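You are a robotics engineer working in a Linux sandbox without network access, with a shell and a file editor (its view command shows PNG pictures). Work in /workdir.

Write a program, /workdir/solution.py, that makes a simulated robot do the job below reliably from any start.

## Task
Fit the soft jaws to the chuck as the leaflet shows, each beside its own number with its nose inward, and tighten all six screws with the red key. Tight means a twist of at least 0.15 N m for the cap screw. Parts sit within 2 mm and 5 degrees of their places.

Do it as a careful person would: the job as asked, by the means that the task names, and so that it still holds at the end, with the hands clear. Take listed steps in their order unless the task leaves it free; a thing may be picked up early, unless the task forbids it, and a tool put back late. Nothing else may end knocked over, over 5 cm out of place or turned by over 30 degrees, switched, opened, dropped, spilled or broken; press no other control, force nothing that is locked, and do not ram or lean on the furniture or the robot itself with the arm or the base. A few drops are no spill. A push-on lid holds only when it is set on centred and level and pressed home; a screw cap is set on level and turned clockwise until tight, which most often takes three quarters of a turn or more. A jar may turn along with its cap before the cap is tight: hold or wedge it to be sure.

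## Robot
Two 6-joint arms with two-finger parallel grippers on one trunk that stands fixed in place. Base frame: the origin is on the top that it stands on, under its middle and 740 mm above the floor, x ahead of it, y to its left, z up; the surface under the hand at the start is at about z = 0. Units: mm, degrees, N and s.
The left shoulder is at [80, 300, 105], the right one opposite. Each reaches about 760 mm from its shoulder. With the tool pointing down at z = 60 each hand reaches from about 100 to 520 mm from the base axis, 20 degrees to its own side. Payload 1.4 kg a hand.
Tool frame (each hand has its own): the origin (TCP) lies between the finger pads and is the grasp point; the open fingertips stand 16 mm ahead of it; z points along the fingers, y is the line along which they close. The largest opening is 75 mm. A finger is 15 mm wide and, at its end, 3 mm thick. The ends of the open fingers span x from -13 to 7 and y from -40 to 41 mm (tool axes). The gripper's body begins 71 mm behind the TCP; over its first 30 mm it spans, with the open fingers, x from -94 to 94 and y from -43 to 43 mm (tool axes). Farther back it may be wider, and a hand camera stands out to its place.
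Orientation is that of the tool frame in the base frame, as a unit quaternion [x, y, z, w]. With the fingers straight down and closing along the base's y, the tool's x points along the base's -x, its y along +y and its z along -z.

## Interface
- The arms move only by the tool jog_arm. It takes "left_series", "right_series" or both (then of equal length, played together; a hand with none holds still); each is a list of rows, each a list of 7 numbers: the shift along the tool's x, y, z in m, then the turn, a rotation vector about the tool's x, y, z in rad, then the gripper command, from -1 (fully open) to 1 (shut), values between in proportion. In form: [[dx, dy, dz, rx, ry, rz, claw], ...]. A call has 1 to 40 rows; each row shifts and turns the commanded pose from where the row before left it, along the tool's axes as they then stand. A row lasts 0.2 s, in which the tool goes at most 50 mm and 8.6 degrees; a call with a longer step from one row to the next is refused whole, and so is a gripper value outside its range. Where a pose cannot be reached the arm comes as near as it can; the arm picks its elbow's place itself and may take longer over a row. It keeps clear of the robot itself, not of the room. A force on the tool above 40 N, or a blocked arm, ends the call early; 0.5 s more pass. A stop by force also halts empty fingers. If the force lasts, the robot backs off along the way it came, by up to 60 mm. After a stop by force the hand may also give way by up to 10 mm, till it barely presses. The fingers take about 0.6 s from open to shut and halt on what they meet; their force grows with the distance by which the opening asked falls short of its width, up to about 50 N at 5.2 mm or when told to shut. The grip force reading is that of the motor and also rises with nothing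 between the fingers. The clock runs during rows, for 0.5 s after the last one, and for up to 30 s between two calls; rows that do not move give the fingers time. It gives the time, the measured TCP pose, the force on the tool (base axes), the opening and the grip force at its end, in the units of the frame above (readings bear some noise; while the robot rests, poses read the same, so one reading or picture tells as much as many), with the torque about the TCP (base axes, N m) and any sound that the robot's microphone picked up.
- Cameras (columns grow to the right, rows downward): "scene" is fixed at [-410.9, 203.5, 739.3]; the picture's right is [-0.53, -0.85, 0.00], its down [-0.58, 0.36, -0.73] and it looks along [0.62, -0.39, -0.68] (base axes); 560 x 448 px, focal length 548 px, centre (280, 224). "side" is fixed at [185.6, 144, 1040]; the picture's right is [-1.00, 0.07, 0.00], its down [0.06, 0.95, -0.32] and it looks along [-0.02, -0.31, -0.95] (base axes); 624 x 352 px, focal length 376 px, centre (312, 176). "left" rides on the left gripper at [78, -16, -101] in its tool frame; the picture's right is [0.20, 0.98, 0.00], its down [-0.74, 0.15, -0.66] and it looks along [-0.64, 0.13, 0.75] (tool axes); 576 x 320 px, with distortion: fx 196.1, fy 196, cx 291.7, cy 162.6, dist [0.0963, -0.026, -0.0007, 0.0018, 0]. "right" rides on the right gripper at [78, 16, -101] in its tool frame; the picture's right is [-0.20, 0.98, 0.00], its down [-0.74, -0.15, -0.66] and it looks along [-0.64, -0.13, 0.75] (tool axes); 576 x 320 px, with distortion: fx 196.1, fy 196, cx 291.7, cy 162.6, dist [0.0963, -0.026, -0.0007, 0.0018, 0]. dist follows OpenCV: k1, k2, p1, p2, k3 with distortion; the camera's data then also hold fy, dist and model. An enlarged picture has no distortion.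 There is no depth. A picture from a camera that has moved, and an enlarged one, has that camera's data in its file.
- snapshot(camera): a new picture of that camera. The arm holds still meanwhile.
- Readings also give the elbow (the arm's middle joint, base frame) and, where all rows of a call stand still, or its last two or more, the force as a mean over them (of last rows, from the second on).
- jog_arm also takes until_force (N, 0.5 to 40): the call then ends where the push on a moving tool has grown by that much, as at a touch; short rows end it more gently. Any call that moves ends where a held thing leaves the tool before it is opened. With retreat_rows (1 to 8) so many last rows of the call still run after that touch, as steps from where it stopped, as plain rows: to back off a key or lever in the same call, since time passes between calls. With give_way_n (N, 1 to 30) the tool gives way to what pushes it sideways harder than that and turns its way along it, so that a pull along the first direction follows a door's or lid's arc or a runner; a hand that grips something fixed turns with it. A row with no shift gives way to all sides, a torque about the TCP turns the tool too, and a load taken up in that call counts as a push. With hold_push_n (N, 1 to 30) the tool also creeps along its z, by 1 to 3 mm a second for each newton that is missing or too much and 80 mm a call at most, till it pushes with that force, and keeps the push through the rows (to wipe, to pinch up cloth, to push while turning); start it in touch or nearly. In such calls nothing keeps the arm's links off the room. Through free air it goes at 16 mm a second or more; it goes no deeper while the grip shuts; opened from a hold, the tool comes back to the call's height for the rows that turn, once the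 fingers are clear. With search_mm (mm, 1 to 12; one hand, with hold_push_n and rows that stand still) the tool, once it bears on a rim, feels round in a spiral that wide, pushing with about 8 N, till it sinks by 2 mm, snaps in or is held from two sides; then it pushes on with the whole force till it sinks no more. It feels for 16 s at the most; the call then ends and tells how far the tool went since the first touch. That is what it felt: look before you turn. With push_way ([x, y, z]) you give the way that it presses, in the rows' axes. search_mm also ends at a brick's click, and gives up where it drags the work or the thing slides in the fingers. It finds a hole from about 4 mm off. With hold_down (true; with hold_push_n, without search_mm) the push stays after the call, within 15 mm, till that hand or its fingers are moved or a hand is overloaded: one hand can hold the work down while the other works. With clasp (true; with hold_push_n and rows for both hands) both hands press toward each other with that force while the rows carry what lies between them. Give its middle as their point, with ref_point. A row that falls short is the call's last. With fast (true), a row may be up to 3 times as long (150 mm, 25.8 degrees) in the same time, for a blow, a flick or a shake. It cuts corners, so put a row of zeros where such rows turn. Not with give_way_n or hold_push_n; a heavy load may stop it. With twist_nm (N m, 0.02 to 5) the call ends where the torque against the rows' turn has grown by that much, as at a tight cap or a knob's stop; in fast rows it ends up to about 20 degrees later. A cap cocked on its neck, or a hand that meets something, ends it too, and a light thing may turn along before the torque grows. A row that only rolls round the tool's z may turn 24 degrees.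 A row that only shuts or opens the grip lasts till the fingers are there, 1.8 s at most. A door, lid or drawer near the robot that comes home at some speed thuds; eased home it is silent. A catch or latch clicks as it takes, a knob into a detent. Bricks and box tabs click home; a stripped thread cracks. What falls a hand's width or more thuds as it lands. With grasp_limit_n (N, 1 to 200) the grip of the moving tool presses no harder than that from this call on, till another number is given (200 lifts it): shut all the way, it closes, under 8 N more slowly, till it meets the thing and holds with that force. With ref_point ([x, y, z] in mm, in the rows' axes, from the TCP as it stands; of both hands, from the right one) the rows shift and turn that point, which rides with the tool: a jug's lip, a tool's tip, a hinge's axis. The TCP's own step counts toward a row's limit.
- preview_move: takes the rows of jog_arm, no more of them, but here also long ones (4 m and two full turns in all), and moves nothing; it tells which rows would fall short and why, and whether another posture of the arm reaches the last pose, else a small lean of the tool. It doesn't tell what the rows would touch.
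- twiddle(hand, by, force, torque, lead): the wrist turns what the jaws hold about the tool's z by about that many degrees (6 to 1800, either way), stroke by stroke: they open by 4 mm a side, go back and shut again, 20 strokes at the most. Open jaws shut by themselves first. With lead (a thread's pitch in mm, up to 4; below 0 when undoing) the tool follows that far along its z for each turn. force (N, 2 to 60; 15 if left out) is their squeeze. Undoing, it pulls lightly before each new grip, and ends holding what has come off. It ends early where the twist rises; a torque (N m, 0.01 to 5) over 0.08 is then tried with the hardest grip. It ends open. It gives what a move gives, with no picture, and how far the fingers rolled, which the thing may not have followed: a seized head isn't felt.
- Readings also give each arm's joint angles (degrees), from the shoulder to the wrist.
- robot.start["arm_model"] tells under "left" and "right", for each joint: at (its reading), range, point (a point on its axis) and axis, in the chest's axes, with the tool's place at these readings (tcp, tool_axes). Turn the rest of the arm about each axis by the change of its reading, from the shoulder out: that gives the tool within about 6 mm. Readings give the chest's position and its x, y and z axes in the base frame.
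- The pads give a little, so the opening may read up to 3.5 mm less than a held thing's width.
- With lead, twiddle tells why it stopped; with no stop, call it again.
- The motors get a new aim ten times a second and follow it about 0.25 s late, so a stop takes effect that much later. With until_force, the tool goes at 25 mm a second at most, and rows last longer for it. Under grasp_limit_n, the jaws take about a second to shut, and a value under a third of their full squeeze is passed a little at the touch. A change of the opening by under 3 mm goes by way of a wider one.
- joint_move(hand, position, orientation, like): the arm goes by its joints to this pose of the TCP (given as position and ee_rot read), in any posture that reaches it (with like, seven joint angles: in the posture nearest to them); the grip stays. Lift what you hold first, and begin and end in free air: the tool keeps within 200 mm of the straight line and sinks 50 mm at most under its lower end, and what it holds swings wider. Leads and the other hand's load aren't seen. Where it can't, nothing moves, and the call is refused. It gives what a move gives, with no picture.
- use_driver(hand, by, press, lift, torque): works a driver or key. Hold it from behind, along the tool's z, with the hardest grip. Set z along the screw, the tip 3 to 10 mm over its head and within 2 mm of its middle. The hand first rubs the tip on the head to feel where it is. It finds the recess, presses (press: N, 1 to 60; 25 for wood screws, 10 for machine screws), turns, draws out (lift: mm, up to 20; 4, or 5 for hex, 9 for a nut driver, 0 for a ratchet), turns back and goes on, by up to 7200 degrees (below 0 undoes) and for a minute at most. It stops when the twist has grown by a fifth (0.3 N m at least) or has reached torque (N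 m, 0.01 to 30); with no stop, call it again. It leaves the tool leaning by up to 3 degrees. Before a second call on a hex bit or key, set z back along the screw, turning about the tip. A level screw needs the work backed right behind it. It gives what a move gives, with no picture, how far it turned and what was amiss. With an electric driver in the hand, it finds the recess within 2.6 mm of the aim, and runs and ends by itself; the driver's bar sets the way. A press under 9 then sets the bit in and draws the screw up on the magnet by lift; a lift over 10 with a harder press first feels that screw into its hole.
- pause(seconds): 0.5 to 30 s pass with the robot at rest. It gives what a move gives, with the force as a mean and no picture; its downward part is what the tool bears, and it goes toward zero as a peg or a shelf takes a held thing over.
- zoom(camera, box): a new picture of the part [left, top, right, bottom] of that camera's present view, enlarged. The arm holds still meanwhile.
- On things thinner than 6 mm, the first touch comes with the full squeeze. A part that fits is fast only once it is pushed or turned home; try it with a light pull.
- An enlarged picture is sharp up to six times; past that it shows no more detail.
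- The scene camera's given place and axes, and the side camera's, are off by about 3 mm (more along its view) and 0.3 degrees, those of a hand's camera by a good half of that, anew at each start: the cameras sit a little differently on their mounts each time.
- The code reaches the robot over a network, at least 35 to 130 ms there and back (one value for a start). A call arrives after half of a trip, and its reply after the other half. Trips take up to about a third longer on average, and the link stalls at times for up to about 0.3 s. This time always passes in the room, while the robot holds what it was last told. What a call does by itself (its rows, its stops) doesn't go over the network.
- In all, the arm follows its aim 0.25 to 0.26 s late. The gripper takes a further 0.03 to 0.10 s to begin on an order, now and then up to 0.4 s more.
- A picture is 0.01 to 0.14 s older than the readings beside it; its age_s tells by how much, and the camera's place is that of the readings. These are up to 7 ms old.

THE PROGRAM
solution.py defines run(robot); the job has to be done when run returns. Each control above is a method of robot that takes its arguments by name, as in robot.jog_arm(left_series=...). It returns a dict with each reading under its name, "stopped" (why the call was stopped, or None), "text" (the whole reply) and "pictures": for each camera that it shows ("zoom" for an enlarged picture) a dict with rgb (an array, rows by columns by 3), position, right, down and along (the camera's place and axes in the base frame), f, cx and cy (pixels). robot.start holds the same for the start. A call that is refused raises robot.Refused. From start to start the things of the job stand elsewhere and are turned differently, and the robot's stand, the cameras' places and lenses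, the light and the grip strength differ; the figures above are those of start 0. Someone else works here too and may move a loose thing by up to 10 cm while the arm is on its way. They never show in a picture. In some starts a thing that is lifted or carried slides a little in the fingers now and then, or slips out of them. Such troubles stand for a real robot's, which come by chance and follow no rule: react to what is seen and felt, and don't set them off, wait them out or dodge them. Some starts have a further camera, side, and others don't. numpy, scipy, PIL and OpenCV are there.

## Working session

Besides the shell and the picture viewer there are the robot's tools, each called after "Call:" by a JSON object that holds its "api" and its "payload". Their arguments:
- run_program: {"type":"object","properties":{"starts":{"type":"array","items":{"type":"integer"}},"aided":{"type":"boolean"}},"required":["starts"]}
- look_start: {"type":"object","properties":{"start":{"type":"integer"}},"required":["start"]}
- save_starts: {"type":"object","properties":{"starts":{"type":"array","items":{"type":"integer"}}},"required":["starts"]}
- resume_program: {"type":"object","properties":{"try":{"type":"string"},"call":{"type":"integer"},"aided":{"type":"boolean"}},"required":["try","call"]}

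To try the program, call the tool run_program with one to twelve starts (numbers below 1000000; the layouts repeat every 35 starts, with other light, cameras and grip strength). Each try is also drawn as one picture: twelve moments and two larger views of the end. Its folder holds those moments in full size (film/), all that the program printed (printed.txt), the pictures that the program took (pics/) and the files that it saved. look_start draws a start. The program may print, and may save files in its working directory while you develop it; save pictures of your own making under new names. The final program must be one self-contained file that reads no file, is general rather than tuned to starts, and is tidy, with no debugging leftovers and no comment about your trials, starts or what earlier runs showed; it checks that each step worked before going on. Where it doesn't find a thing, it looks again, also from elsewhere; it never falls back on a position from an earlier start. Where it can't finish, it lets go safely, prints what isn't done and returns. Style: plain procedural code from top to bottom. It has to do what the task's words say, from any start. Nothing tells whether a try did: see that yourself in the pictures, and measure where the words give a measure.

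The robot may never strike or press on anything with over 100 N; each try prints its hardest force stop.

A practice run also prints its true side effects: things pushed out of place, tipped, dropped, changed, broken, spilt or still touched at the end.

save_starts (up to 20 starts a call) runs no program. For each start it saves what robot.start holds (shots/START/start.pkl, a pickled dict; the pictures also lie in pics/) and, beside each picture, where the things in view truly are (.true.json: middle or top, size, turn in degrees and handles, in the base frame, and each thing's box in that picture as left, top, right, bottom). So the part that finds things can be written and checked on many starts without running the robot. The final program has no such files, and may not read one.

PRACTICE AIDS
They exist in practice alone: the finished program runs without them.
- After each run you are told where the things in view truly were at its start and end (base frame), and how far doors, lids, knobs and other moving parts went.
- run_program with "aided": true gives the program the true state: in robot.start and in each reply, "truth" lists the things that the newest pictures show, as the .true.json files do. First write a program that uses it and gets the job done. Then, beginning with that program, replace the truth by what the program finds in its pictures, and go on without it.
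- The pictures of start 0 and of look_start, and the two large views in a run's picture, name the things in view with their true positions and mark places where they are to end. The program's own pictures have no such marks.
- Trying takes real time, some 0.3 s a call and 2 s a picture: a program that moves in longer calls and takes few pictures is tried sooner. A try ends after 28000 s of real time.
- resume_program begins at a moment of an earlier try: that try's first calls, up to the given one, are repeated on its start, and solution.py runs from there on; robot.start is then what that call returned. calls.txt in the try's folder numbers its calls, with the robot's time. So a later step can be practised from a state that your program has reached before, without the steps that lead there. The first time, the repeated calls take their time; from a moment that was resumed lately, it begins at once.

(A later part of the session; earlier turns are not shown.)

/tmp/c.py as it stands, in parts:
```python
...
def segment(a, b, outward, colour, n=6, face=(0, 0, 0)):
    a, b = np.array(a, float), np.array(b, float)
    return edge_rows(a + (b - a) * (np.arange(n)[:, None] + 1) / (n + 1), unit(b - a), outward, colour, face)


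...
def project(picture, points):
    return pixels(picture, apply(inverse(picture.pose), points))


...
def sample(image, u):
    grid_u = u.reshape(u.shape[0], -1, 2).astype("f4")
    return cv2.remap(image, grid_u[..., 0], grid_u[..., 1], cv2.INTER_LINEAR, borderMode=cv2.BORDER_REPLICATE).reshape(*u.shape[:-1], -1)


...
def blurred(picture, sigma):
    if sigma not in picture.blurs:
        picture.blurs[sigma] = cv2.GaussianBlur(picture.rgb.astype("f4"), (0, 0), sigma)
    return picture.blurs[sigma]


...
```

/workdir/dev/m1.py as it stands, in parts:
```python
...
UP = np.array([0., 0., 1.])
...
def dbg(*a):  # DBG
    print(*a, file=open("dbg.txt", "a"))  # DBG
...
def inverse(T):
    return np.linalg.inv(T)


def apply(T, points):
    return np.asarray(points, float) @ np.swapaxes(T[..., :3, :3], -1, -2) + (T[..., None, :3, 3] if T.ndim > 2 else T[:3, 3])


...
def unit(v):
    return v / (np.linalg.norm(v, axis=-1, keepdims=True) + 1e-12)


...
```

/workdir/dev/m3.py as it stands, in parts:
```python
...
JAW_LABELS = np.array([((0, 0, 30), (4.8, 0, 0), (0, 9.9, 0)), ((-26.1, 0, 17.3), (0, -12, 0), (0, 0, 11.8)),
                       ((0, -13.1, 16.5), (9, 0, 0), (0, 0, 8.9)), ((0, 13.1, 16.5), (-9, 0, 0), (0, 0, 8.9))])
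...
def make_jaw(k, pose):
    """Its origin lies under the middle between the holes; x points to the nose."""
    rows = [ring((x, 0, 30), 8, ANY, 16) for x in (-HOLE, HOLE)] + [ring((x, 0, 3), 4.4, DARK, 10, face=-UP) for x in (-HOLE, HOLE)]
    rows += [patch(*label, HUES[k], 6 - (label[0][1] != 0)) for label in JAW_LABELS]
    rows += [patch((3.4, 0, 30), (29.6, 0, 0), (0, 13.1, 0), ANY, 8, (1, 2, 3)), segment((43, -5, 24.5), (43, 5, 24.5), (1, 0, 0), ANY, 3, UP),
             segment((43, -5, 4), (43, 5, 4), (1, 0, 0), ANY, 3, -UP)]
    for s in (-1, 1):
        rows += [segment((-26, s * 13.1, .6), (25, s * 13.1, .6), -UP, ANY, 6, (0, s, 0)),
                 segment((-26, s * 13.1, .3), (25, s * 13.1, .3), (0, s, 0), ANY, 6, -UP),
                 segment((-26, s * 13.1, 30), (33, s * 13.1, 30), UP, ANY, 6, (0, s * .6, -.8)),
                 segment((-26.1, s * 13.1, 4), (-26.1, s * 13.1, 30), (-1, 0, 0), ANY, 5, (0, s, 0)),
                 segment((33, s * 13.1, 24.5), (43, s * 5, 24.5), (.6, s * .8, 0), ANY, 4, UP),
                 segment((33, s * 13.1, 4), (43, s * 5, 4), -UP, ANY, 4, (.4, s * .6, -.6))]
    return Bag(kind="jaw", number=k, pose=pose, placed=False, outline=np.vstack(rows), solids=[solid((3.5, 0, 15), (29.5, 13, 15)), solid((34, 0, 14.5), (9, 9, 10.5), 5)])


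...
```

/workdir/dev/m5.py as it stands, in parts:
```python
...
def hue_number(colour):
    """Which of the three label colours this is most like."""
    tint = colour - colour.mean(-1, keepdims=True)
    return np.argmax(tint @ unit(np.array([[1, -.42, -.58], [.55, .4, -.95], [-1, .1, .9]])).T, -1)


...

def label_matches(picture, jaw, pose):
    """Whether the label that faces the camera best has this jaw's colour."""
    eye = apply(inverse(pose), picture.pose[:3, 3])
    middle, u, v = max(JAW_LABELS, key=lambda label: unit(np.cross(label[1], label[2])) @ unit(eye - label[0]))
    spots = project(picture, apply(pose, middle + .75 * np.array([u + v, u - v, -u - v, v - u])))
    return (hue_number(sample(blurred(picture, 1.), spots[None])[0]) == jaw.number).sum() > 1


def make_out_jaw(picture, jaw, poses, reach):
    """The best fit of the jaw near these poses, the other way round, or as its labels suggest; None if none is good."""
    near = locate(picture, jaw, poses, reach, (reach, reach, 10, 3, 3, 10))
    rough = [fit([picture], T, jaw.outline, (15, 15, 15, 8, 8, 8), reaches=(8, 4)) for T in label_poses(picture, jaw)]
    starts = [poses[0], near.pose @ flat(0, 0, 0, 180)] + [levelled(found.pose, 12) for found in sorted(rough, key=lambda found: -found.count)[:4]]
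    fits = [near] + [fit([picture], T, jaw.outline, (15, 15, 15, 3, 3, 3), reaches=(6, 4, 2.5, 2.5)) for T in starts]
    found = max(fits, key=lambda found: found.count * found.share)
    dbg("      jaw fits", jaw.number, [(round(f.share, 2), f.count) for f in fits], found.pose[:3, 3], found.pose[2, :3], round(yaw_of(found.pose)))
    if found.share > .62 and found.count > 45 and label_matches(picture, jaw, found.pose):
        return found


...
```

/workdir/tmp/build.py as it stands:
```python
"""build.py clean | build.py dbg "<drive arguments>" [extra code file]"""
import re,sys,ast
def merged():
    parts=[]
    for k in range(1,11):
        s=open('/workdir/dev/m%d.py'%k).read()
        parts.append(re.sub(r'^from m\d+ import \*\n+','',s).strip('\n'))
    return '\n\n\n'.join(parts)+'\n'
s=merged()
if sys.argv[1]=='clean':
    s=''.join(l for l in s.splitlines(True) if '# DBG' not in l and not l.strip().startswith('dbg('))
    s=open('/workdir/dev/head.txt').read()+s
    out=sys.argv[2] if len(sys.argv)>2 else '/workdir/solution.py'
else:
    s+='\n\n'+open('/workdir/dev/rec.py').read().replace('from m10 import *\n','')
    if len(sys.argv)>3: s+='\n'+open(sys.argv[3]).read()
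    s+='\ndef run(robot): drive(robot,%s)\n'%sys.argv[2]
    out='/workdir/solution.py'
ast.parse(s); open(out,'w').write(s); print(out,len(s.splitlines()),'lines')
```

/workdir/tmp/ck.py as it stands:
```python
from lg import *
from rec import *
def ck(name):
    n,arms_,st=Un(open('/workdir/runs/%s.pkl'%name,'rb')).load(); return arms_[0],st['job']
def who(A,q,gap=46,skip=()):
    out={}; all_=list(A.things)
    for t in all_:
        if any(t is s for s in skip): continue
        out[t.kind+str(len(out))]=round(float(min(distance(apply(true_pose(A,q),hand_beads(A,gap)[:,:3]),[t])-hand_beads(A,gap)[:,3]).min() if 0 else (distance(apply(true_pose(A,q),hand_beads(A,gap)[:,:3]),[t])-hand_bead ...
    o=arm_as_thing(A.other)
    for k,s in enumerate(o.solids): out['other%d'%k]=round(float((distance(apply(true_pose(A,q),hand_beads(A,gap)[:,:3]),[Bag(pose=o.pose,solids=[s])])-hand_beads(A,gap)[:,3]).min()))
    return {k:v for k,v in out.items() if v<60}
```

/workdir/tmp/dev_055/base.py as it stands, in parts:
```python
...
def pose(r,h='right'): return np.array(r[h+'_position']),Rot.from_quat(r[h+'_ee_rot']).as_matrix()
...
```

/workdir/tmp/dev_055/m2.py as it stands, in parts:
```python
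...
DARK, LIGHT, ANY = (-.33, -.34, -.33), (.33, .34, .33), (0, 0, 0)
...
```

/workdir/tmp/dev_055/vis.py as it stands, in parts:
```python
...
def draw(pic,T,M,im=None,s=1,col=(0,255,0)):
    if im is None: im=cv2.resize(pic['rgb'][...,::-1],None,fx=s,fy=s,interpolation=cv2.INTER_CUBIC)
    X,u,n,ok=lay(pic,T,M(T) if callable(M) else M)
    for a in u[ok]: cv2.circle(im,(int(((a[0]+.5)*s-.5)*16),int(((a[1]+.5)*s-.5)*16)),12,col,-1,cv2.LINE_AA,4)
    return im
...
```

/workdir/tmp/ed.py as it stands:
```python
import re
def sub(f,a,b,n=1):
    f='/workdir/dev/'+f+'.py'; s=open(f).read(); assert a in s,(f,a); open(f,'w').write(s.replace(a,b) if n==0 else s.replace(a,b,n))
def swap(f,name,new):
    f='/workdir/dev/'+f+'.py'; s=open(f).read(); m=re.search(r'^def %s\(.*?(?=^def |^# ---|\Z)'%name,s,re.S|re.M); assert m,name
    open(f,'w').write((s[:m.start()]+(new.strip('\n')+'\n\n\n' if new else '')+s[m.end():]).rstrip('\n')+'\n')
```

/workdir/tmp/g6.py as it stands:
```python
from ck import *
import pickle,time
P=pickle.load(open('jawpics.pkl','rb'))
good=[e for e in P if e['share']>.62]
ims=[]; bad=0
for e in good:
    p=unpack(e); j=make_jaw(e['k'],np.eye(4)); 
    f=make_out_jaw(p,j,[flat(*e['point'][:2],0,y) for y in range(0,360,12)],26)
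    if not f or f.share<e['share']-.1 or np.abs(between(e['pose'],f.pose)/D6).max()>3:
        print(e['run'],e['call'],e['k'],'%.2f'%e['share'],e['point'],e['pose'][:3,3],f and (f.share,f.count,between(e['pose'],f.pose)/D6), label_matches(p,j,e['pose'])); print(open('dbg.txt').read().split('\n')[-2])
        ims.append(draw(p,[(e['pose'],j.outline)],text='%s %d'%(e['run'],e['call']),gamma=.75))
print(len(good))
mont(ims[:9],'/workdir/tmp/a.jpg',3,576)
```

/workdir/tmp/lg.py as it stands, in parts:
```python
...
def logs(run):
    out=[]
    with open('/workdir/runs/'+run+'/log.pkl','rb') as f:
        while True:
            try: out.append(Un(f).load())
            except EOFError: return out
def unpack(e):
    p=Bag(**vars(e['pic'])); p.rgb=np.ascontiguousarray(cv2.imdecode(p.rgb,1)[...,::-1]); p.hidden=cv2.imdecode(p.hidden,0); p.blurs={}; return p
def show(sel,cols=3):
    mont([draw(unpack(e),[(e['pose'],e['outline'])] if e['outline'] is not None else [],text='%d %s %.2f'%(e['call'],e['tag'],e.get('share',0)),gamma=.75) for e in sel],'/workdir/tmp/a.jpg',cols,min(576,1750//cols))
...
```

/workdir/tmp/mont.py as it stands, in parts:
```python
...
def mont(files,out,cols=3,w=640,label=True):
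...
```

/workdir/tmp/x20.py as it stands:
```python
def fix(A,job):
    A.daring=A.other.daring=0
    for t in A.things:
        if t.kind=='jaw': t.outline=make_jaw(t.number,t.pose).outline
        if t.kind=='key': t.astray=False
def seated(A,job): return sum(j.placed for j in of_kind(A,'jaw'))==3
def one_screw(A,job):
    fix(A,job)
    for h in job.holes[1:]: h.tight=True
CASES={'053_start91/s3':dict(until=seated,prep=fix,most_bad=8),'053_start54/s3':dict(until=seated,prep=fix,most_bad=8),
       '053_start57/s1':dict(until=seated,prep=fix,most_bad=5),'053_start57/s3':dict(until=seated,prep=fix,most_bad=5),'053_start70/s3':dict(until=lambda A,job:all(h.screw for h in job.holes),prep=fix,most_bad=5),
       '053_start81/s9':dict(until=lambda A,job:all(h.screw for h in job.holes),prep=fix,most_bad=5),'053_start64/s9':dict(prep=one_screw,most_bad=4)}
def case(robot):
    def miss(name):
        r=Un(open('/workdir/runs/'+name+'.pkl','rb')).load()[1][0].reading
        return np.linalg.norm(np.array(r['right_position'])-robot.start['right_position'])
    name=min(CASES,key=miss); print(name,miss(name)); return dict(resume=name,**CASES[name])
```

View /workdir/tmp/a.jpg

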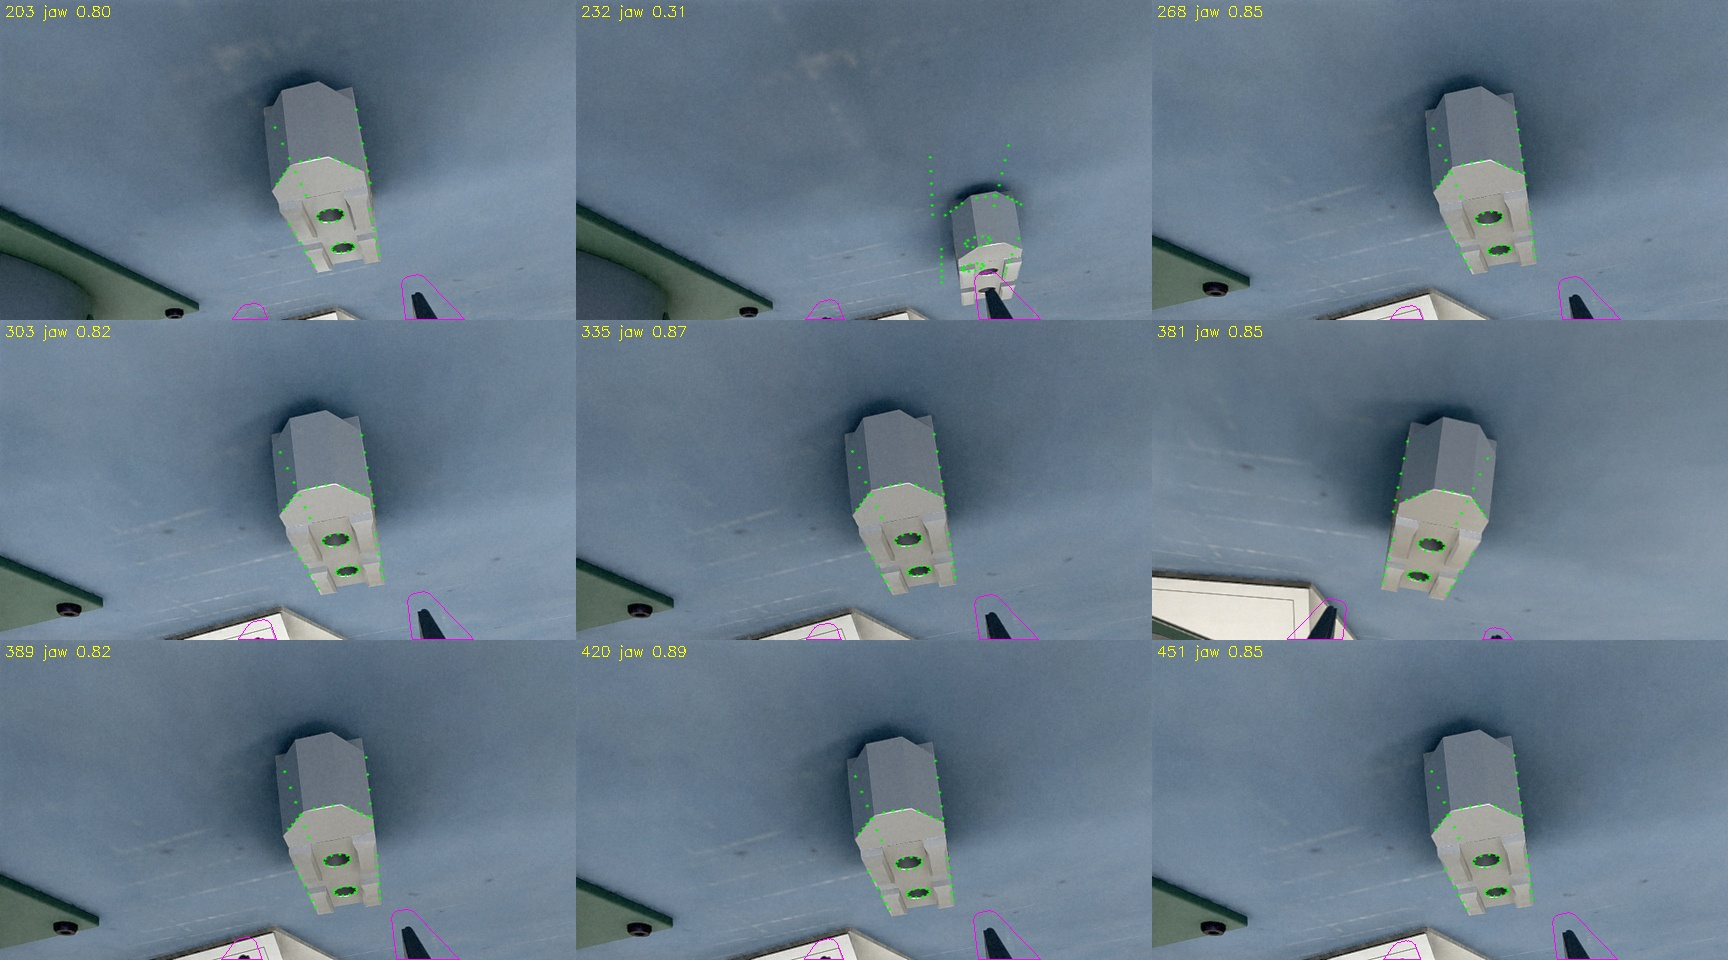

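```bash
cd /workdir/dev; cat m2.py
```

```text
from m1 import *

# ---------------------------------------------------------------- fitting outlines to pictures
# An outline is an array with a row per edge point: place, tangent, outward direction, the colour
# weights by which the inside exceeds the outside (zeros: any contrast), and the normal of its face.

DARK, LIGHT, ANY = (-.33, -.34, -.33), (.33, .34, .33), (0, 0, 0)
OPAQUE = 255
HUES = [(1, -.7, -.3), (.5, .5, -1), (-1, .2, .8)]


def edge_rows(places, tangents, outward, colour, face):
    places = np.atleast_2d(places)
    return np.hstack([np.broadcast_to(np.asarray(a, float), places.shape) for a in (places, tangents, outward, colour, face)])


def ring(middle, radius, colour, n=24, start=0, end=360, face=UP):
    a = (start + (end - start) * (np.arange(n) + .5) / n) * DEG
    out = np.c_[np.cos(a), np.sin(a), 0 * a]
    return edge_rows(np.array(middle) + radius * out, np.cross(UP, out), out, colour, face)


def segment(a, b, outward, colour, n=6, face=(0, 0, 0)):
    a, b = np.array(a, float), np.array(b, float)
    return edge_rows(a + (b - a) * (np.arange(n)[:, None] + 1) / (n + 1), unit(b - a), outward, colour, face)


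def patch(middle, u, v, colour, n=6, sides=(0, 1, 2, 3)):
    """The border of a rectangle with half sides u and v; it faces along u x v."""
    middle, u, v = (np.array(a, float) for a in (middle, u, v))
    borders = [(u, v), (v, u), (-u, v), (-v, u)]
    return np.vstack([segment(middle + o - t, middle + o + t, unit(o), colour, n, unit(np.cross(u, v))) for o, t in [borders[k] for k in sides]])


def barrel(eye, radius, low, high, colour, n=8):
    """The two silhouette lines of a cylinder about the z axis, seen from eye."""
    toward = np.arctan2(eye[1], eye[0]) / DEG
    half = np.arccos(min(1, radius / max(np.hypot(eye[0], eye[1]), 1e-6))) / DEG
    return np.vstack([segment(polar(radius, a, low), polar(radius, a, high), polar(1, a), colour, n) for a in (toward - half, toward + half)])


def pixels(picture, X):
    return picture.f * X[..., :2] / np.maximum(X[..., 2:], 10) + [picture.cx - .5, picture.cy - .5]


def project(picture, points):
    return pixels(picture, apply(inverse(picture.pose), points))


def rays(picture, u):
    u = np.asarray(u, float)
    d = np.concatenate([(u - [picture.cx - .5, picture.cy - .5]) / picture.f, np.ones(u.shape[:-1] + (1,))], -1)
    return unit(d @ picture.pose[:3, :3].T)


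def at_height(picture, u, z):
    d, eye = rays(picture, u), picture.pose[:3, 3]
    return eye + d * (z - eye[2]) / np.minimum(d[..., 2:], -1e-3)


def sample(image, u):
    grid_u = u.reshape(u.shape[0], -1, 2).astype("f4")
    return cv2.remap(image, grid_u[..., 0], grid_u[..., 1], cv2.INTER_LINEAR, borderMode=cv2.BORDER_REPLICATE).reshape(*u.shape[:-1], -1)


def in_sight(picture, X):
    """Which points of the camera's frame lie in the picture and are not masked."""
    u = pixels(picture, X)
    h, w = picture.rgb.shape[:2]
    ok = (X[..., 2] > 20) & (u[..., 0] > 3) & (u[..., 0] < w - 4) & (u[..., 1] > 3) & (u[..., 1] < h - 4)
    mask = picture.hidden[u[ok][:, 1].astype(int), u[ok][:, 0].astype(int)]
    ok[ok] = (mask == 0) | (mask < OPAQUE) & (apply(picture.pose, X[ok])[:, 2] > mask)
    return ok


def lay_outline(picture, T, outline):
    """The outline's points that the picture can show: rows, their numbers, pixels and outward normals."""
    C = inverse(picture.pose) @ T
    eye = inverse(C)[:3, 3]
    rows = outline(eye) if callable(outline) else outline
    X = apply(C, rows[:, :3])
    faced = (unit(eye - rows[:, :3]) * rows[:, 12:]).sum(1) >= .12 * np.abs(rows[:, 12:]).max(1)
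    index = np.nonzero(faced & in_sight(picture, X))[0]
    rows, X = rows[index], X[index]
    u = pixels(picture, X)
    along, out = (pixels(picture, X + .05 * rows[:, k:k + 3] @ C[:3, :3].T) - u for k in (3, 6))
    normal = unit(along[:, ::-1] * [1, -1])
    return rows, index, u, normal * np.where((normal * out).sum(1) < 0, -1, 1)[:, None]


def contrast(change, colour, share):
    return np.where(np.abs(colour).sum(1)[:, None] > 0, np.einsum("nkc,nc->nk", change, colour), share * np.linalg.norm(change, axis=2))


def blurred(picture, sigma):
    if sigma not in picture.blurs:
        picture.blurs[sigma] = cv2.GaussianBlur(picture.rgb.astype("f4"), (0, 0), sigma)
    return picture.blurs[sigma]


def find_edges(picture, u, normal, colour, reach):
    """Distance along each normal to the best edge within reach, and its strength."""
    s = np.arange(-int(reach * 2) - 3, int(reach * 2) + 4) / 2
    line, side = u[:, None] + s[None, :, None] * normal[:, None], 1.5 * (normal[:, ::-1] * [1, -1])[:, None]
    profile = sum(sample(blurred(picture, 1.), line + k * side) for k in (-1, 0, 1)) / 3
    g, s = contrast((profile[:, :-4] - profile[:, 4:]) / 2, colour, .58), s[2:-2]
    peak = (g[:, 1:-1] >= g[:, :-2]) & (g[:, 1:-1] > g[:, 2:])
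    merit = np.sqrt(np.maximum(g[:, 1:-1], 0)) * (1 - .5 * (s[1:-1] / (reach + .5)) ** 2)
    k, i = np.argmax(np.where(peak, merit, -1), axis=1) + 1, np.arange(len(u))
    a, b, c, peak = g[i, k - 1], g[i, k], g[i, k + 1], peak[i, k - 1]
    return s[k] + peak * .25 * (a - c) / np.minimum(a - 2 * b + c, -1e-6), b * peak


def edge_slopes(picture, T, places, targets, normal):
    """Pixel misses of outline points, and how they change with a small move of the thing."""
    C = inverse(picture.pose) @ T
    X = apply(C, places)
    g = (picture.f / X[:, 2:] * np.c_[normal, -(normal * X[:, :2]).sum(1) / X[:, 2]]) @ C[:3, :3]
    return ((targets - pixels(picture, X)) * normal).sum(1), np.c_[g, np.cross(places, g)]


def fit(pictures, prior, outline, spread, start=None, reaches=(9, 6, 4, 2.5, 2.5), weak=1.2):
    """The pose that lays the outline on the pictures' edges. spread: trust in the prior (mm, degrees)."""
    T = prior if start is None else start
    trust = np.diag(1 / np.r_[spread[:3], np.array(spread[3:]) * DEG] ** 2)
    for reach in reaches:
        found, shown = [], 0
        for picture in pictures:
            rows, index, u, normal = lay_outline(picture, T, outline)
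            shown += len(rows)
            if len(rows):
                s, strength = find_edges(picture, u, normal, rows[:, 9:12], reach)
                k = strength > weak
                found.append((picture, rows[k, :3], (u + s[:, None] * normal)[k], normal[k], np.minimum(strength[k] / (4 * weak), 1), index[k]))
        if sum(len(f[1]) for f in found) < 6:
            return Bag(pose=T, share=0., count=0, shown=shown, doubt=np.full(6, 99.), found=[])
        for k in range(4):
            H, b, misses = trust.copy(), -trust @ between(prior, T), []
            for picture, places, targets, normal, weight, _ in found:
                miss, J = edge_slopes(picture, T, places, targets, normal)
                weight = weight / (1 + (miss / (reach * (.4 if k else .8))) ** 2) ** 2
                H += J.T @ (J * weight[:, None])
                b += J.T @ (weight * miss)
                misses.append(miss)
            T = T @ nudge(np.linalg.solve(H, b))
    count = int((np.abs(np.concatenate(misses)) < 1.2).sum())
    return Bag(pose=T, share=count / shown, count=count, shown=shown, found=found, information=H,
               doubt=np.sqrt(np.diag(np.linalg.inv(H))) / [1, 1, 1, DEG, DEG, DEG])


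def slide(picture, poses, outline, span, level=None):
    """Of these poses, each slid over the picture by up to span pixels, the best on its edges: (score, pose)."""
    sigma = max(1., round(span / 12))
    image = blurred(picture, sigma)
    slope = [cv2.Sobel(image, -1, 1 - k, k) * (sigma / 8) * (picture.hidden < OPAQUE)[..., None] for k in (0, 1)]
    for g in slope:
        g[[0, -1]] = g[:, [0, -1]] = 0
    steps = np.arange(-np.ceil(span / sigma), np.ceil(span / sigma) + 1) * sigma
    shifts = np.c_[tuple(grid(steps, steps))]
    best, eye = (-1., poses[0]), picture.pose[:3, 3]
    open_view = Bag(**{**vars(picture), "hidden": picture.hidden % OPAQUE})
    for T in poses:
        rows, _, u, normal = lay_outline(open_view, T, outline)
        if len(rows) < 8:
            continue
        where = u[:, None] + shifts
        change = -sum(sample(slope[k], where) * normal[:, k, None, None] for k in (0, 1))
        score = np.tanh(contrast(change, rows[:, 9:12], .3) / 5).sum(0) / (len(rows) + 8)
        k = np.argmax(score)
        if score[k] > best[0]:
            middle = apply(T, rows[:, :3].mean(0))
            target = project(picture, middle) + shifts[k]
            moved = eye + rays(picture, target) * np.linalg.norm(middle - eye) if level is None else at_height(picture, target, middle[2])
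            best = score[k], shifted(T, moved - middle)
    return best


def hand_shapes(gap):
    """Convex pieces of the hand, in the tool's frame."""
    finger = np.array([[6, 0, 17], [6, 3, 17], [-6, 0, 17], [-6, 3, 17], [7, 0, -50], [7, 23, -50], [-60, 0, -27], [-60, 16, -27], [-97, 0, -42], [-97, 23, -42], [-97, 23, -55], [-97, 0, -55]], float) + [0, gap / 2, 0]
    wide = max(43, gap / 2 + 24)
    return [finger, finger * [1, -1, 1], np.c_[tuple(grid([-97, 8], [-wide, wide], [-76, -50]))]]


def cover(picture, points, margin=0, height=OPAQUE):
    """Mask the convex hull of these points: wholly, or for what lies lower than height."""
    mask, hull = np.zeros_like(picture.hidden), cv2.convexHull(np.clip(project(picture, points), -8000, 8000).round().astype("i4"))
    cv2.fillConvexPoly(mask, hull, height)
    if margin:
        cv2.polylines(mask, [hull], True, height, 2 * int(margin) + 1)
    picture.hidden = np.maximum(picture.hidden, mask)


def prepare(picture, mount=None):
    picture.blurs, picture.hidden = {}, np.zeros(picture.rgb.shape[:2], "u1")
    if mount is not None:
        for shape in hand_shapes(picture.gap):
            cover(picture, apply(picture.pose @ inverse(mount), shape), 2 + picture.f / 110)
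    return picture


def drum(eye, radius, low, high, colour, n=8, ends=(1, 1), chamfer=0.):
    """The silhouette of a cylinder about the z axis, with its lower and upper end where asked."""
    toward = np.arctan2(eye[1], eye[0]) / DEG
    rows = [barrel(eye, radius, low, high, colour, n)]
    for z, wanted, near in ((low, ends[0], eye[2] > low), (high, ends[1], eye[2] < high)):
        if wanted:
            middle = toward + (0 if near else 180)
            rows.append(ring((0, 0, z), radius - chamfer, colour, 10, middle - 75, middle + 75, (0, 0, 0)))
    return np.vstack(rows)


def unless_overlapped(rows, eye, inside):
    """Turn away the rows whose line of sight passes through another piece."""
    way = unit(rows[:, :3] - eye)
    crossed = inside(rows[:, None, :3] + np.arange(-45, 45, 1.5)[:, None] * way[:, None]).any(1)
    rows[crossed, 12:] = way[crossed]
    return rows


def in_drum(radius, low, high):
    return lambda P: (P[..., 0] ** 2 + P[..., 1] ** 2 < radius ** 2) & (P[..., 2] > low) & (P[..., 2] < high)


def rounded_box(eye, middle, half, radius, colour, counts):
    """The silhouette lines of a box with rounded edges."""
    core, rows = np.array(half, float) - radius, []
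    for k in range(3):
        i, j, axis = (k + 1) % 3, (k + 2) % 3, np.eye(3)[k]
        for si, sj in zip(*grid((-1, 1), (-1, 1))):
            corner = np.zeros(3)
            corner[i], corner[j] = si * core[i], sj * core[j]
            view = (eye - middle - corner) * (1 - axis)
            out = unit(np.cross(axis, view))
            out *= np.sign(out[i] * si + out[j] * sj)
            lean = radius / max(np.linalg.norm(view), radius)
            out = out * np.sqrt(1 - lean ** 2) + unit(view) * lean
            on_rim = out[i] * si > -.02 and out[j] * sj > -.02
            place = middle + corner + radius * out
            rows.append(segment(place - axis * core[k], place + axis * core[k], out, colour, counts[k], (0, 0, 0) if on_rim else -unit(view)))
    for signs in np.c_[tuple(grid(*[(-1, 1)] * 3))]:
        view = eye - middle - signs * core
        across, lean = unit(np.cross(view, UP)), radius / max(np.linalg.norm(view), radius)
        out = polar(np.sqrt(1 - lean ** 2), np.arange(0, 360, 15), lean) @ [across, np.cross(unit(view), across), unit(view)]
        rows.append(edge_rows(middle + signs * core + radius * out, unit(np.cross(view, out)), out, colour, -unit(view) * (out * signs < 0).any(1)[:, None]))
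    return np.vstack(rows)
```

```bash
cd /workdir/tmp; python - <<'E'
from ed import *
sub('m3','''             segment((43, -5, 4), (43, 5, 4), (1, 0, 0), ANY, 3, -UP)]''','''             segment((43, -5, 4), (43, 5, 4), (1, 0, 0), ANY, 3, -UP), segment((43, -5, 24.5), (43, 5, 24.5), UP, ANY, 3, (.4, 0, -.9))]''')
sub('m3','''                 segment((33, s * 13.1, 4), (43, s * 5, 4), -UP, ANY, 4, (.4, s * .6, -.6))]''','''                 segment((33, s * 13.1, 4), (43, s * 5, 4), -UP, ANY, 4, (.4, s * .6, -.6)),
                 segment((33, s * 13.1, 24.5), (43, s * 5, 24.5), UP, ANY, 4, (.5, s * .4, -.75)),
                 segment((33, s * 13.1, 4), (33, s * 13.1, 24.5), (0, s, 0), ANY, 5, (.5, s * .2, -.85))]''')
swap('m5','label_matches','''
def label_matches(picture, jaw, pose):
    """Whether the label that faces the camera best has this jaw's colour, if any faces it."""
    eye = apply(inverse(pose), picture.pose[:3, 3])
    facings = [unit(np.cross(u, v)) @ unit(eye - middle) for middle, u, v in JAW_LABELS]
    middle, u, v = JAW_LABELS[np.argmax(facings)]
    spots = project(picture, apply(pose, middle + .75 * np.array([u + v, u - v, -u - v, v - u])))
    return max(facings) < .3 or (hue_number(sample(blurred(picture, 1.), spots[None])[0]) == jaw.number).sum() > 1
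''')
sub('m5','found.count > 45 and label_matches','found.count > 40 and label_matches')
E
cat > g9.py <<'E'
from ck import *
L=logs('056_start91'); import re
calls=[int(m) for m in re.findall(r'== step \d+ call (\d+)',open('/workdir/runs/056_start91/dbg.txt').read())][1:]
sel=[[e for e in L if e['tag']=='jaw' and e['call']<=c][-1] for c in calls]
ims=[]
for e in sel:
    p=unpack(e); j=make_jaw(1,e['prior']); f=make_out_jaw(p,j,[e['prior']],25); print(f and (f.share,f.count,f.pose[:3,3],f.doubt))
    if f: ims.append(draw(p,[(f.pose,j.outline)],gamma=.75))
mont(ims[:3],'a.jpg',3,576)
E
python g9.py; python g6.py | grep -v "jaw fits" | cut -c1-200
```

```text
(0.75, 57, array([ 232.08, -133.57,   30.13]), array([0.47, 0.13, 0.28, 0.34, 0.26, 0.23]))
None
(0.868421052631579, 66, array([ 298.25, -113.1 ,   29.95]), array([0.47, 0.1 , 0.27, 0.3 , 0.27, 0.19]))
(0.8026315789473685, 61, array([ 297.29, -112.62,   30.34]), array([0.44, 0.11, 0.26, 0.33, 0.26, 0.2 ]))
(0.868421052631579, 66, array([ 297.57, -112.9 ,   29.79]), array([0.45, 0.11, 0.26, 0.3 , 0.27, 0.19]))
(0.7631578947368421, 58, array([ 319.07, -119.46,   29.83]), array([0.47, 0.12, 0.29, 0.34, 0.27, 0.23]))
(0.8026315789473685, 61, array([ 297.82, -112.89,   30.07]), array([0.45, 0.13, 0.27, 0.37, 0.29, 0.26]))
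(0.8289473684210527, 63, array([ 297.99, -113.15,   30.09]), array([0.48, 0.11, 0.27, 0.33, 0.28, 0.21]))
(0.8289473684210527, 63, array([ 298.06, -113.17,   30.13]), array([0.46, 0.11, 0.27, 0.31, 0.28, 0.21]))
053_start38 50 1 1.00 [285.99 115.22  22.  ] [274.05 103.38   3.59] (0.6708860759493671, 53, array([ 2.41, -0.66,  0.61, -0.62, -2.06, -1.36])) True
053_start50 74 2 0.71 [268.56   6.44  22.  ] [295.82  23.01  -3.69] (0.9178082191780822, 134, array([   1.95,    3.22,    2.58,    0.3 ,   -0.15, -179.58])) True
053_start54 656 2 0.63 [275.31  90.06  22.  ] [292.91  84.16 -22.4 ] (0.957983193277311, 114, array([  4.39, -29.51,  26.92, -83.91, -12.17,   0.41])) True
053_start54 805 2 0.64 [276.27  88.24  22.  ] [291.    83.11 -20.86] (0.9829059829059829, 115, array([  4.31, -30.98,  25.3 , -83.92, -11.25,   0.5 ])) True
053_start54 870 2 0.68 [271.17  84.78  22.  ] [290.11  84.57 -20.53] (0.9770114942528736, 85, array([  0.97, -32.18,  21.59, -80.47,  -2.17,   0.24])) True
053_start55 40 1 0.72 [229.4  129.51  22.  ] [227.03 157.46  -3.53] None True
053_start57 49 0 0.93 [212.78 -42.08  22.  ] [205.5  -50.64  -1.05] None True
58
```

```bash
cd /workdir/tmp; python build.py dbg "**case(robot)" x20.py
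```

```text
/workdir/solution.py 2358 lines
```

Call:
{"api": "resume_program", "payload": {"try": "053_start91", "call": 156}}

```text
start 91: the program ran to its end; ended at 408 s after 153 calls; force stops 0; side effects: none; picture: runs/057_start91/film.png
truly, at the start (base frame, mm): soft jaw middle [308.0, -128.0, 15.0], turned 21.0 degrees; soft jaw middle [348.0, -23.0, 15.0], turned 174.0 degrees; soft jaw middle [251.0, -187.0, 15.0], turned 7.0 degrees; cap screw middle [215.0, -525.0, 24.0], turned 0.0 degrees; cap screw middle [182.0, -602.0, 16.0], turned 159.0 degrees; cap screw middle [60.0, -677.0, 18.0], turned 160.0 degrees; cap screw middle [332.0, -490.0, 18.0], turned -13.0 degrees; cap screw middle [330.0, -566.0, 18.0], turned -104.0 degrees; cap screw middle [374.0, -613.0, 18.0], turned 139.0 degrees; t-handle hex key middle [300.0, -720.0, 65.0], turned -90.0 degrees; g clamp middle [610.0, 180.0, 13.0], turned -105.0 degrees; chuck leaflet middle [532.0, -371.0, 133.0], turned -81.0 degrees; duct tape middle [620.0, 640.0, 24.0], turned -90.0 degrees
truly, at the end (base frame, mm): soft jaw middle [292.0, -350.0, 77.0], turned 0.0 degrees; soft jaw middle [235.0, -93.0, 35.0], turned -37.0 degrees; soft jaw middle [222.0, -391.0, 77.0], turned -120.0 degrees; cap screw middle [215.0, -525.0, 24.0], turned 0.0 degrees; cap screw middle [182.0, -602.0, 16.0], turned 159.0 degrees; cap screw middle [60.0, -677.0, 18.0], turned 160.0 degrees; cap screw middle [332.0, -490.0, 18.0], turned -13.0 degrees; cap screw middle [330.0, -566.0, 18.0], turned -104.0 degrees; cap screw middle [374.0, -613.0, 18.0], turned 139.0 degrees; t-handle hex key middle [300.0, -720.0, 65.0], turned -90.0 degrees
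053_start91/s3 0.31622776601683794
Trying again: the jaw isn't where it was seen
Trying again: the jaw isn't where it was seen
Trying again: the jaw isn't where it was seen
Trying again: the jaw isn't where it was seen
Trying again: the jaw isn't where it was seen
Trying again: the jaw can't be gripped that way
Trying again: there is no place to turn a jaw round
Trying again: there is no place to turn a jaw round
Trying again: there is no place to turn a jaw round
Not done: 1 jaws aren't fitted, 6 screws aren't in and 6 aren't tight.
```

Call:
{"api": "resume_program", "payload": {"try": "053_start54", "call": 206}}

```text
start 54: the program ran to its end; ended at 284 s after 37 calls; force stops 0; side effects: none; picture: runs/058_start54/film.png
truly, at the start (base frame, mm): soft jaw middle [141.0, -20.0, 15.0], turned -37.0 degrees; soft jaw middle [0.0, 105.0, 15.0], turned -10.0 degrees; soft jaw middle [251.0, 111.0, 15.0], turned 5.0 degrees; cap screw middle [395.0, -202.0, 18.0], turned -69.0 degrees; cap screw middle [449.0, -286.0, 24.0], turned 45.0 degrees; cap screw middle [481.0, -318.0, 24.0], turned 45.0 degrees; cap screw middle [410.0, -99.0, 24.0], turned -149.0 degrees; cap screw middle [542.0, -217.0, 18.0], turned -151.0 degrees; cap screw middle [516.0, -283.0, 24.0], turned 45.0 degrees; t-handle hex key middle [615.0, -332.0, 65.0], turned -45.0 degrees; chuck leaflet middle [524.0, -9.0, 133.0], turned -47.0 degrees; g clamp middle [198.0, 523.0, 13.0], turned -60.0 degrees
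truly, at the end (base frame, mm): soft jaw middle [348.0, -77.0, 77.0], turned 45.0 degrees; soft jaw middle [270.0, -97.0, 77.0], turned 165.0 degrees; soft jaw middle [295.0, 88.0, 13.0], turned -90.0 degrees; cap screw middle [395.0, -202.0, 18.0], turned -69.0 degrees; cap screw middle [449.0, -286.0, 24.0], turned 45.0 degrees; cap screw middle [481.0, -318.0, 24.0], turned 45.0 degrees; cap screw middle [410.0, -99.0, 24.0], turned -149.0 degrees; cap screw middle [542.0, -217.0, 18.0], turned -151.0 degrees; cap screw middle [516.0, -283.0, 24.0], turned 45.0 degrees; g clamp middle [198.0, 523.0, 13.0], turned -60.0 degrees
053_start54/s3 0.14142135623732158
Trying again: a jaw is out of reach
Trying again: a jaw is out of reach
Trying again: a jaw is out of reach
Trying again: a jaw is out of reach
Trying again: a jaw is out of reach
Trying again: there is no place to turn a jaw round
Trying again: a jaw is out of reach
Trying again: there is no place to turn a jaw round
Trying again: a jaw is out of reach
Not done: 1 jaws aren't fitted, 6 screws aren't in and 6 aren't tight.
```

Call:
{"api": "resume_program", "payload": {"try": "053_start70", "call": 137}}

```text
start 70: the program ran to its end; ended at 421 s after 177 calls; force stops 0; side effects: none; picture: runs/059_start70/film.png
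truly, at the start (base frame, mm): soft jaw middle [39.0, -126.0, 15.0], turned -144.0 degrees; soft jaw middle [42.0, 139.0, 15.0], turned -179.0 degrees; soft jaw middle [192.0, 49.0, 15.0], turned -83.0 degrees; cap screw middle [251.0, -306.0, 18.0], turned 11.0 degrees; cap screw middle [414.0, -322.0, 24.0], turned 45.0 degrees; cap screw middle [418.0, -374.0, 18.0], turned 105.0 degrees; cap screw middle [435.0, -181.0, 18.0], turned -167.0 degrees; cap screw middle [497.0, -248.0, 18.0], turned 69.0 degrees; cap screw middle [548.0, -228.0, 18.0], turned 71.0 degrees; t-handle hex key middle [580.0, -368.0, 65.0], turned -45.0 degrees; chuck leaflet middle [458.0, 91.0, 133.0], turned -54.0 degrees; g clamp middle [163.0, 488.0, 13.0], turned -60.0 degrees
truly, at the end (base frame, mm): soft jaw middle [312.0, -112.0, 77.0], turned 45.0 degrees; soft jaw middle [234.0, -133.0, 77.0], turned 165.0 degrees; soft jaw middle [291.0, -190.0, 77.0], turned -75.0 degrees; cap screw middle [290.0, -186.0, 81.0], turned 80.0 degrees; cap screw middle [327.0, -97.0, 81.0], turned 85.0 degrees; cap screw middle [297.0, -211.0, 81.0], turned 139.0 degrees; cap screw middle [214.0, -127.0, 81.0], turned 62.0 degrees; cap screw middle [239.0, -134.0, 81.0], turned 58.0 degrees; g clamp middle [163.0, 488.0, 13.0], turned -60.0 degrees; chuck leaflet middle [458.0, 91.0, 133.0], turned -54.0 degrees; duct tape middle [-156.0, 820.0, 24.0], turned -45.0 degrees; t-handle hex key middle [580.0, -368.0, 65.0], turned -45.0 degrees
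053_start70/s3 0.22360679774998532
Not done: 0 jaws aren't fitted, 0 screws aren't in and 6 aren't tight.
```

```bash
ls /workdir/runs | tail -3
```

```text
057_start91
058_start54
059_start70
```

```bash
cd /workdir/tmp; grep -v "lookout\|jaw fits" /workdir/runs/057_start91/dbg.txt | cut -c1-200 | sed -n '13,200p'; echo; grep -v "lookout\|jaw fits" /workdir/runs/058_start54/dbg.txt | cut -c1-200 ; python - <<'E'
from ck import *
L=logs('057_start91'); import re
calls=[int(m) for m in re.findall(r'== step \d+ call (\d+)',open('/workdir/runs/057_start91/dbg.txt').read())][1:]
sel=[[e for e in L if e['tag']=='jaw' and e['call']<=c][-1] for c in calls]
show(sel[:9],3)
E
```

```text
jaw merits 1 2.0 -9.0
shift right -5.0 None
shift right 3.0669704881364837 (array([208. , -80. ,  26.1]), array([1., 0., 0.]), np.float64(140.0))
jaw hover 0.78 59 [ 1.7   2.87 -0.14 -0.44  1.55 -0.09]
grasp jaw 25.7 50.2
in hand 0.71 15 [ 1.51 -0.58 -0.83 -0.62  0.06  0.1 ] gap 25.7
in hand 0.52 13 [ 3.45 -2.85  1.41  0.25  2.72  0.15] gap 25.7
in hand 0.41 11 [ 4.15 -2.7   0.64  0.75  1.89  0.41] gap 25.7
set down [ 2.12 -1.43  2.55] [ 0.31  0.66 -0.21]
== step 5 call 216 at 80 s cpu 5 sim 258
jaw merits 1 1.99 -9.0
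shift right 3.006797721107037 (array([208., -40.,   0.]), array([0., 0., 1.]), np.float64(-40.000000000000014))
TROUBLE the jaw isn't where it was seen
== step 6 call 220 at 85 s cpu 5 sim 268
jaw! 1 [215.59 -84.45  26.  ] [ 1.  0. -0.]
jaw merits 1 1.96 -9.0
shift right 3.0626141493995735 (array([208., -40.,   0.]), array([0., 0., 1.]), np.float64(160.0))
TROUBLE the jaw isn't where it was seen
== step 7 call 227 at 92 s cpu 6 sim 279
jaw! 1 [215.95 -84.32  26.  ] [ 1.  0. -0.]
jaw merits 1 2.0 -9.0
shift right 3.1317506963331248 (array([208., -40.,   0.]), array([0., 0., 1.]), np.float64(160.0))
TROUBLE the jaw isn't where it was seen
== step 8 call 234 at 98 s cpu 7 sim 290
jaw! 1 [216.41 -81.79  26.  ] [ 1. -0. -0.]
jaw merits 1 1.99 -9.0
shift right 3.1640367047604103 (array([208., -40.,   0.]), array([0., 0., 1.]), np.float64(160.0))
TROUBLE the jaw isn't where it was seen
== step 9 call 241 at 104 s cpu 8 sim 302
jaw! 1 [215.64 -84.72  26.  ] [ 1.  0. -0.]
jaw merits 1 1.93 -9.0
shift right 3.1579507292634252 (array([208., -40.,   0.]), array([0., 0., 1.]), np.float64(160.0))
TROUBLE the jaw isn't where it was seen
== step 10 call 248 at 111 s cpu 9 sim 314
jaw! 1 [216.27 -85.71  26.  ] [1. 0. 0.]
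jaw merits 1 1.98 -9.0
left sight 0.8785046728971962 94 [-11.25 -14.62  -3.09   0.8    0.09  -0.21]
cal 0.67 65 [ 8.4  -0.91 11.07] [-59.05   8.8  101.18  45.84  20.7   57.75]
cal 0.54 58 [ 7.59 -6.96  8.14] [-67.82 -11.52 135.22   6.11  -2.41   7.97]
cal 0.74 56 [ 1.83 -0.46 10.3 ] [-51.36   1.01 117.37  36.75   8.67 -94.76]
cal 0.7 68 [14.09 -8.49 12.95] [ -87.8    32.16   77.59   79.09  -50.24 -110.94]
cal 0.64 28 [11.94 -4.06  9.28] [-49.92  41.8   55.27  81.34  15.23 -45.85]
cal 0.66 41 [12.56 -1.49 10.29] [-67.43  37.39  57.42  82.81   9.51  71.98]
calibrated 1 [-0.   -0.29 -0.89  1.23  0.12  0.04] [-0.   -0.06 -0.1   0.03 -0.    0.  ] [-0.05  0.42 -0.28 -0.   -0.    0.  ] [221.45 -72.1   26.  ] 86.97896122804504
shift left -5.0 None
shift left 1.7214777339508984 (array([208. ,  40. ,  26.1]), array([1., 0., 0.]), np.float64(-80.00000000000003))
jaw hover 0.69 48 [   9.9    -0.85   13.48    2.59   -1.43 -177.91]
TROUBLE the jaw can't be gripped that way
== step 11 call 306 at 176 s cpu 25 sim 402
jaw merits 1 1.92 -9.0
shift right -5.0 None
shift right -5.0 None
TROUBLE there is no place to turn a jaw round
== step 12 call 307 at 178 s cpu 27 sim 404
jaw merits 1 1.94 -9.0
shift right -5.0 None
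shift right -5.0 None
TROUBLE there is no place to turn a jaw round
== step 13 call 308 at 180 s cpu 28 sim 406
jaw merits 1 1.88 -9.0
shift right -5.0 None
shift right -5.0 None
TROUBLE there is no place to turn a jaw round
== step 14 call 309 at 182 s cpu 29 sim 408

jaw! 2 [312.51  81.05  13.  ] [ 0. -1.  0.]
jaw merits 2 -9.03 -9.03
TROUBLE a jaw is out of reach
== step 4 call 210 at 3 s cpu 1 sim 225
jaw merits 2 -9.08 -9.08
left sight 0.9090909090909091 120 [ 3.31 10.34 14.88  2.12  2.78 -1.89]
cal 0.96 117 [ 5.79  0.86 -6.58] [-43.79  -7.55 116.87  52.01 -11.02 -55.06]
cal 0.96 140 [-1.21 -0.72  2.61] [-66.5   16.87  94.39  80.49 -39.79 -86.73]
cal 0.88 119 [1.88 2.22 2.37] [-46.75  24.46  78.85  79.33   0.75  15.27]
cal 0.85 116 [-0.84  0.28  0.99] [-65.79  10.97 101.78  66.78 -14.2   57.47]
cal 0.6 55 [ 2.87 -2.7  -1.45] [-45.39  -3.48 112.19  64.66  12.78 104.79]
cal 0.91 117 [0.27 0.98 1.11] [-40.54 -27.49 138.37  30.86  10.74  28.52]
calibrated 6 [-0.    0.05  0.48 -2.69 -0.57 -3.18] [-0.   -0.03 -0.14  0.39  0.3  -0.  ] [-2.21  0.04 -1.95 -0.25 -0.02  0.09] [319.77  77.96  13.  ] 90.15939665837604
TROUBLE a jaw is out of reach
== step 5 call 228 at 26 s cpu 3 sim 267
jaw merits 2 -9.06 -9.06
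TROUBLE a jaw is out of reach
== step 6 call 229 at 27 s cpu 3 sim 268
jaw merits 2 -9.09 -9.09
TROUBLE a jaw is out of reach
== step 7 call 232 at 28 s cpu 3 sim 271
jaw merits 2 -9.08 -9.08
TROUBLE a jaw is out of reach
== step 8 call 235 at 29 s cpu 3 sim 274
jaw merits 2 -9.07 -9.07
shift left -5.0 None
shift left -5.0 None
TROUBLE there is no place to turn a jaw round
== step 9 call 238 at 32 s cpu 4 sim 278
jaw merits 2 -9.03 -9.03
TROUBLE a jaw is out of reach
== step 10 call 239 at 32 s cpu 4 sim 279
jaw merits 2 -9.11 -9.11
shift left -5.0 None
shift left -5.0 None
TROUBLE there is no place to turn a jaw round
== step 11 call 242 at 34 s cpu 4 sim 283
jaw merits 2 -9.07 -9.07
TROUBLE a jaw is out of reach
== step 12 call 243 at 35 s cpu 4 sim 284
```

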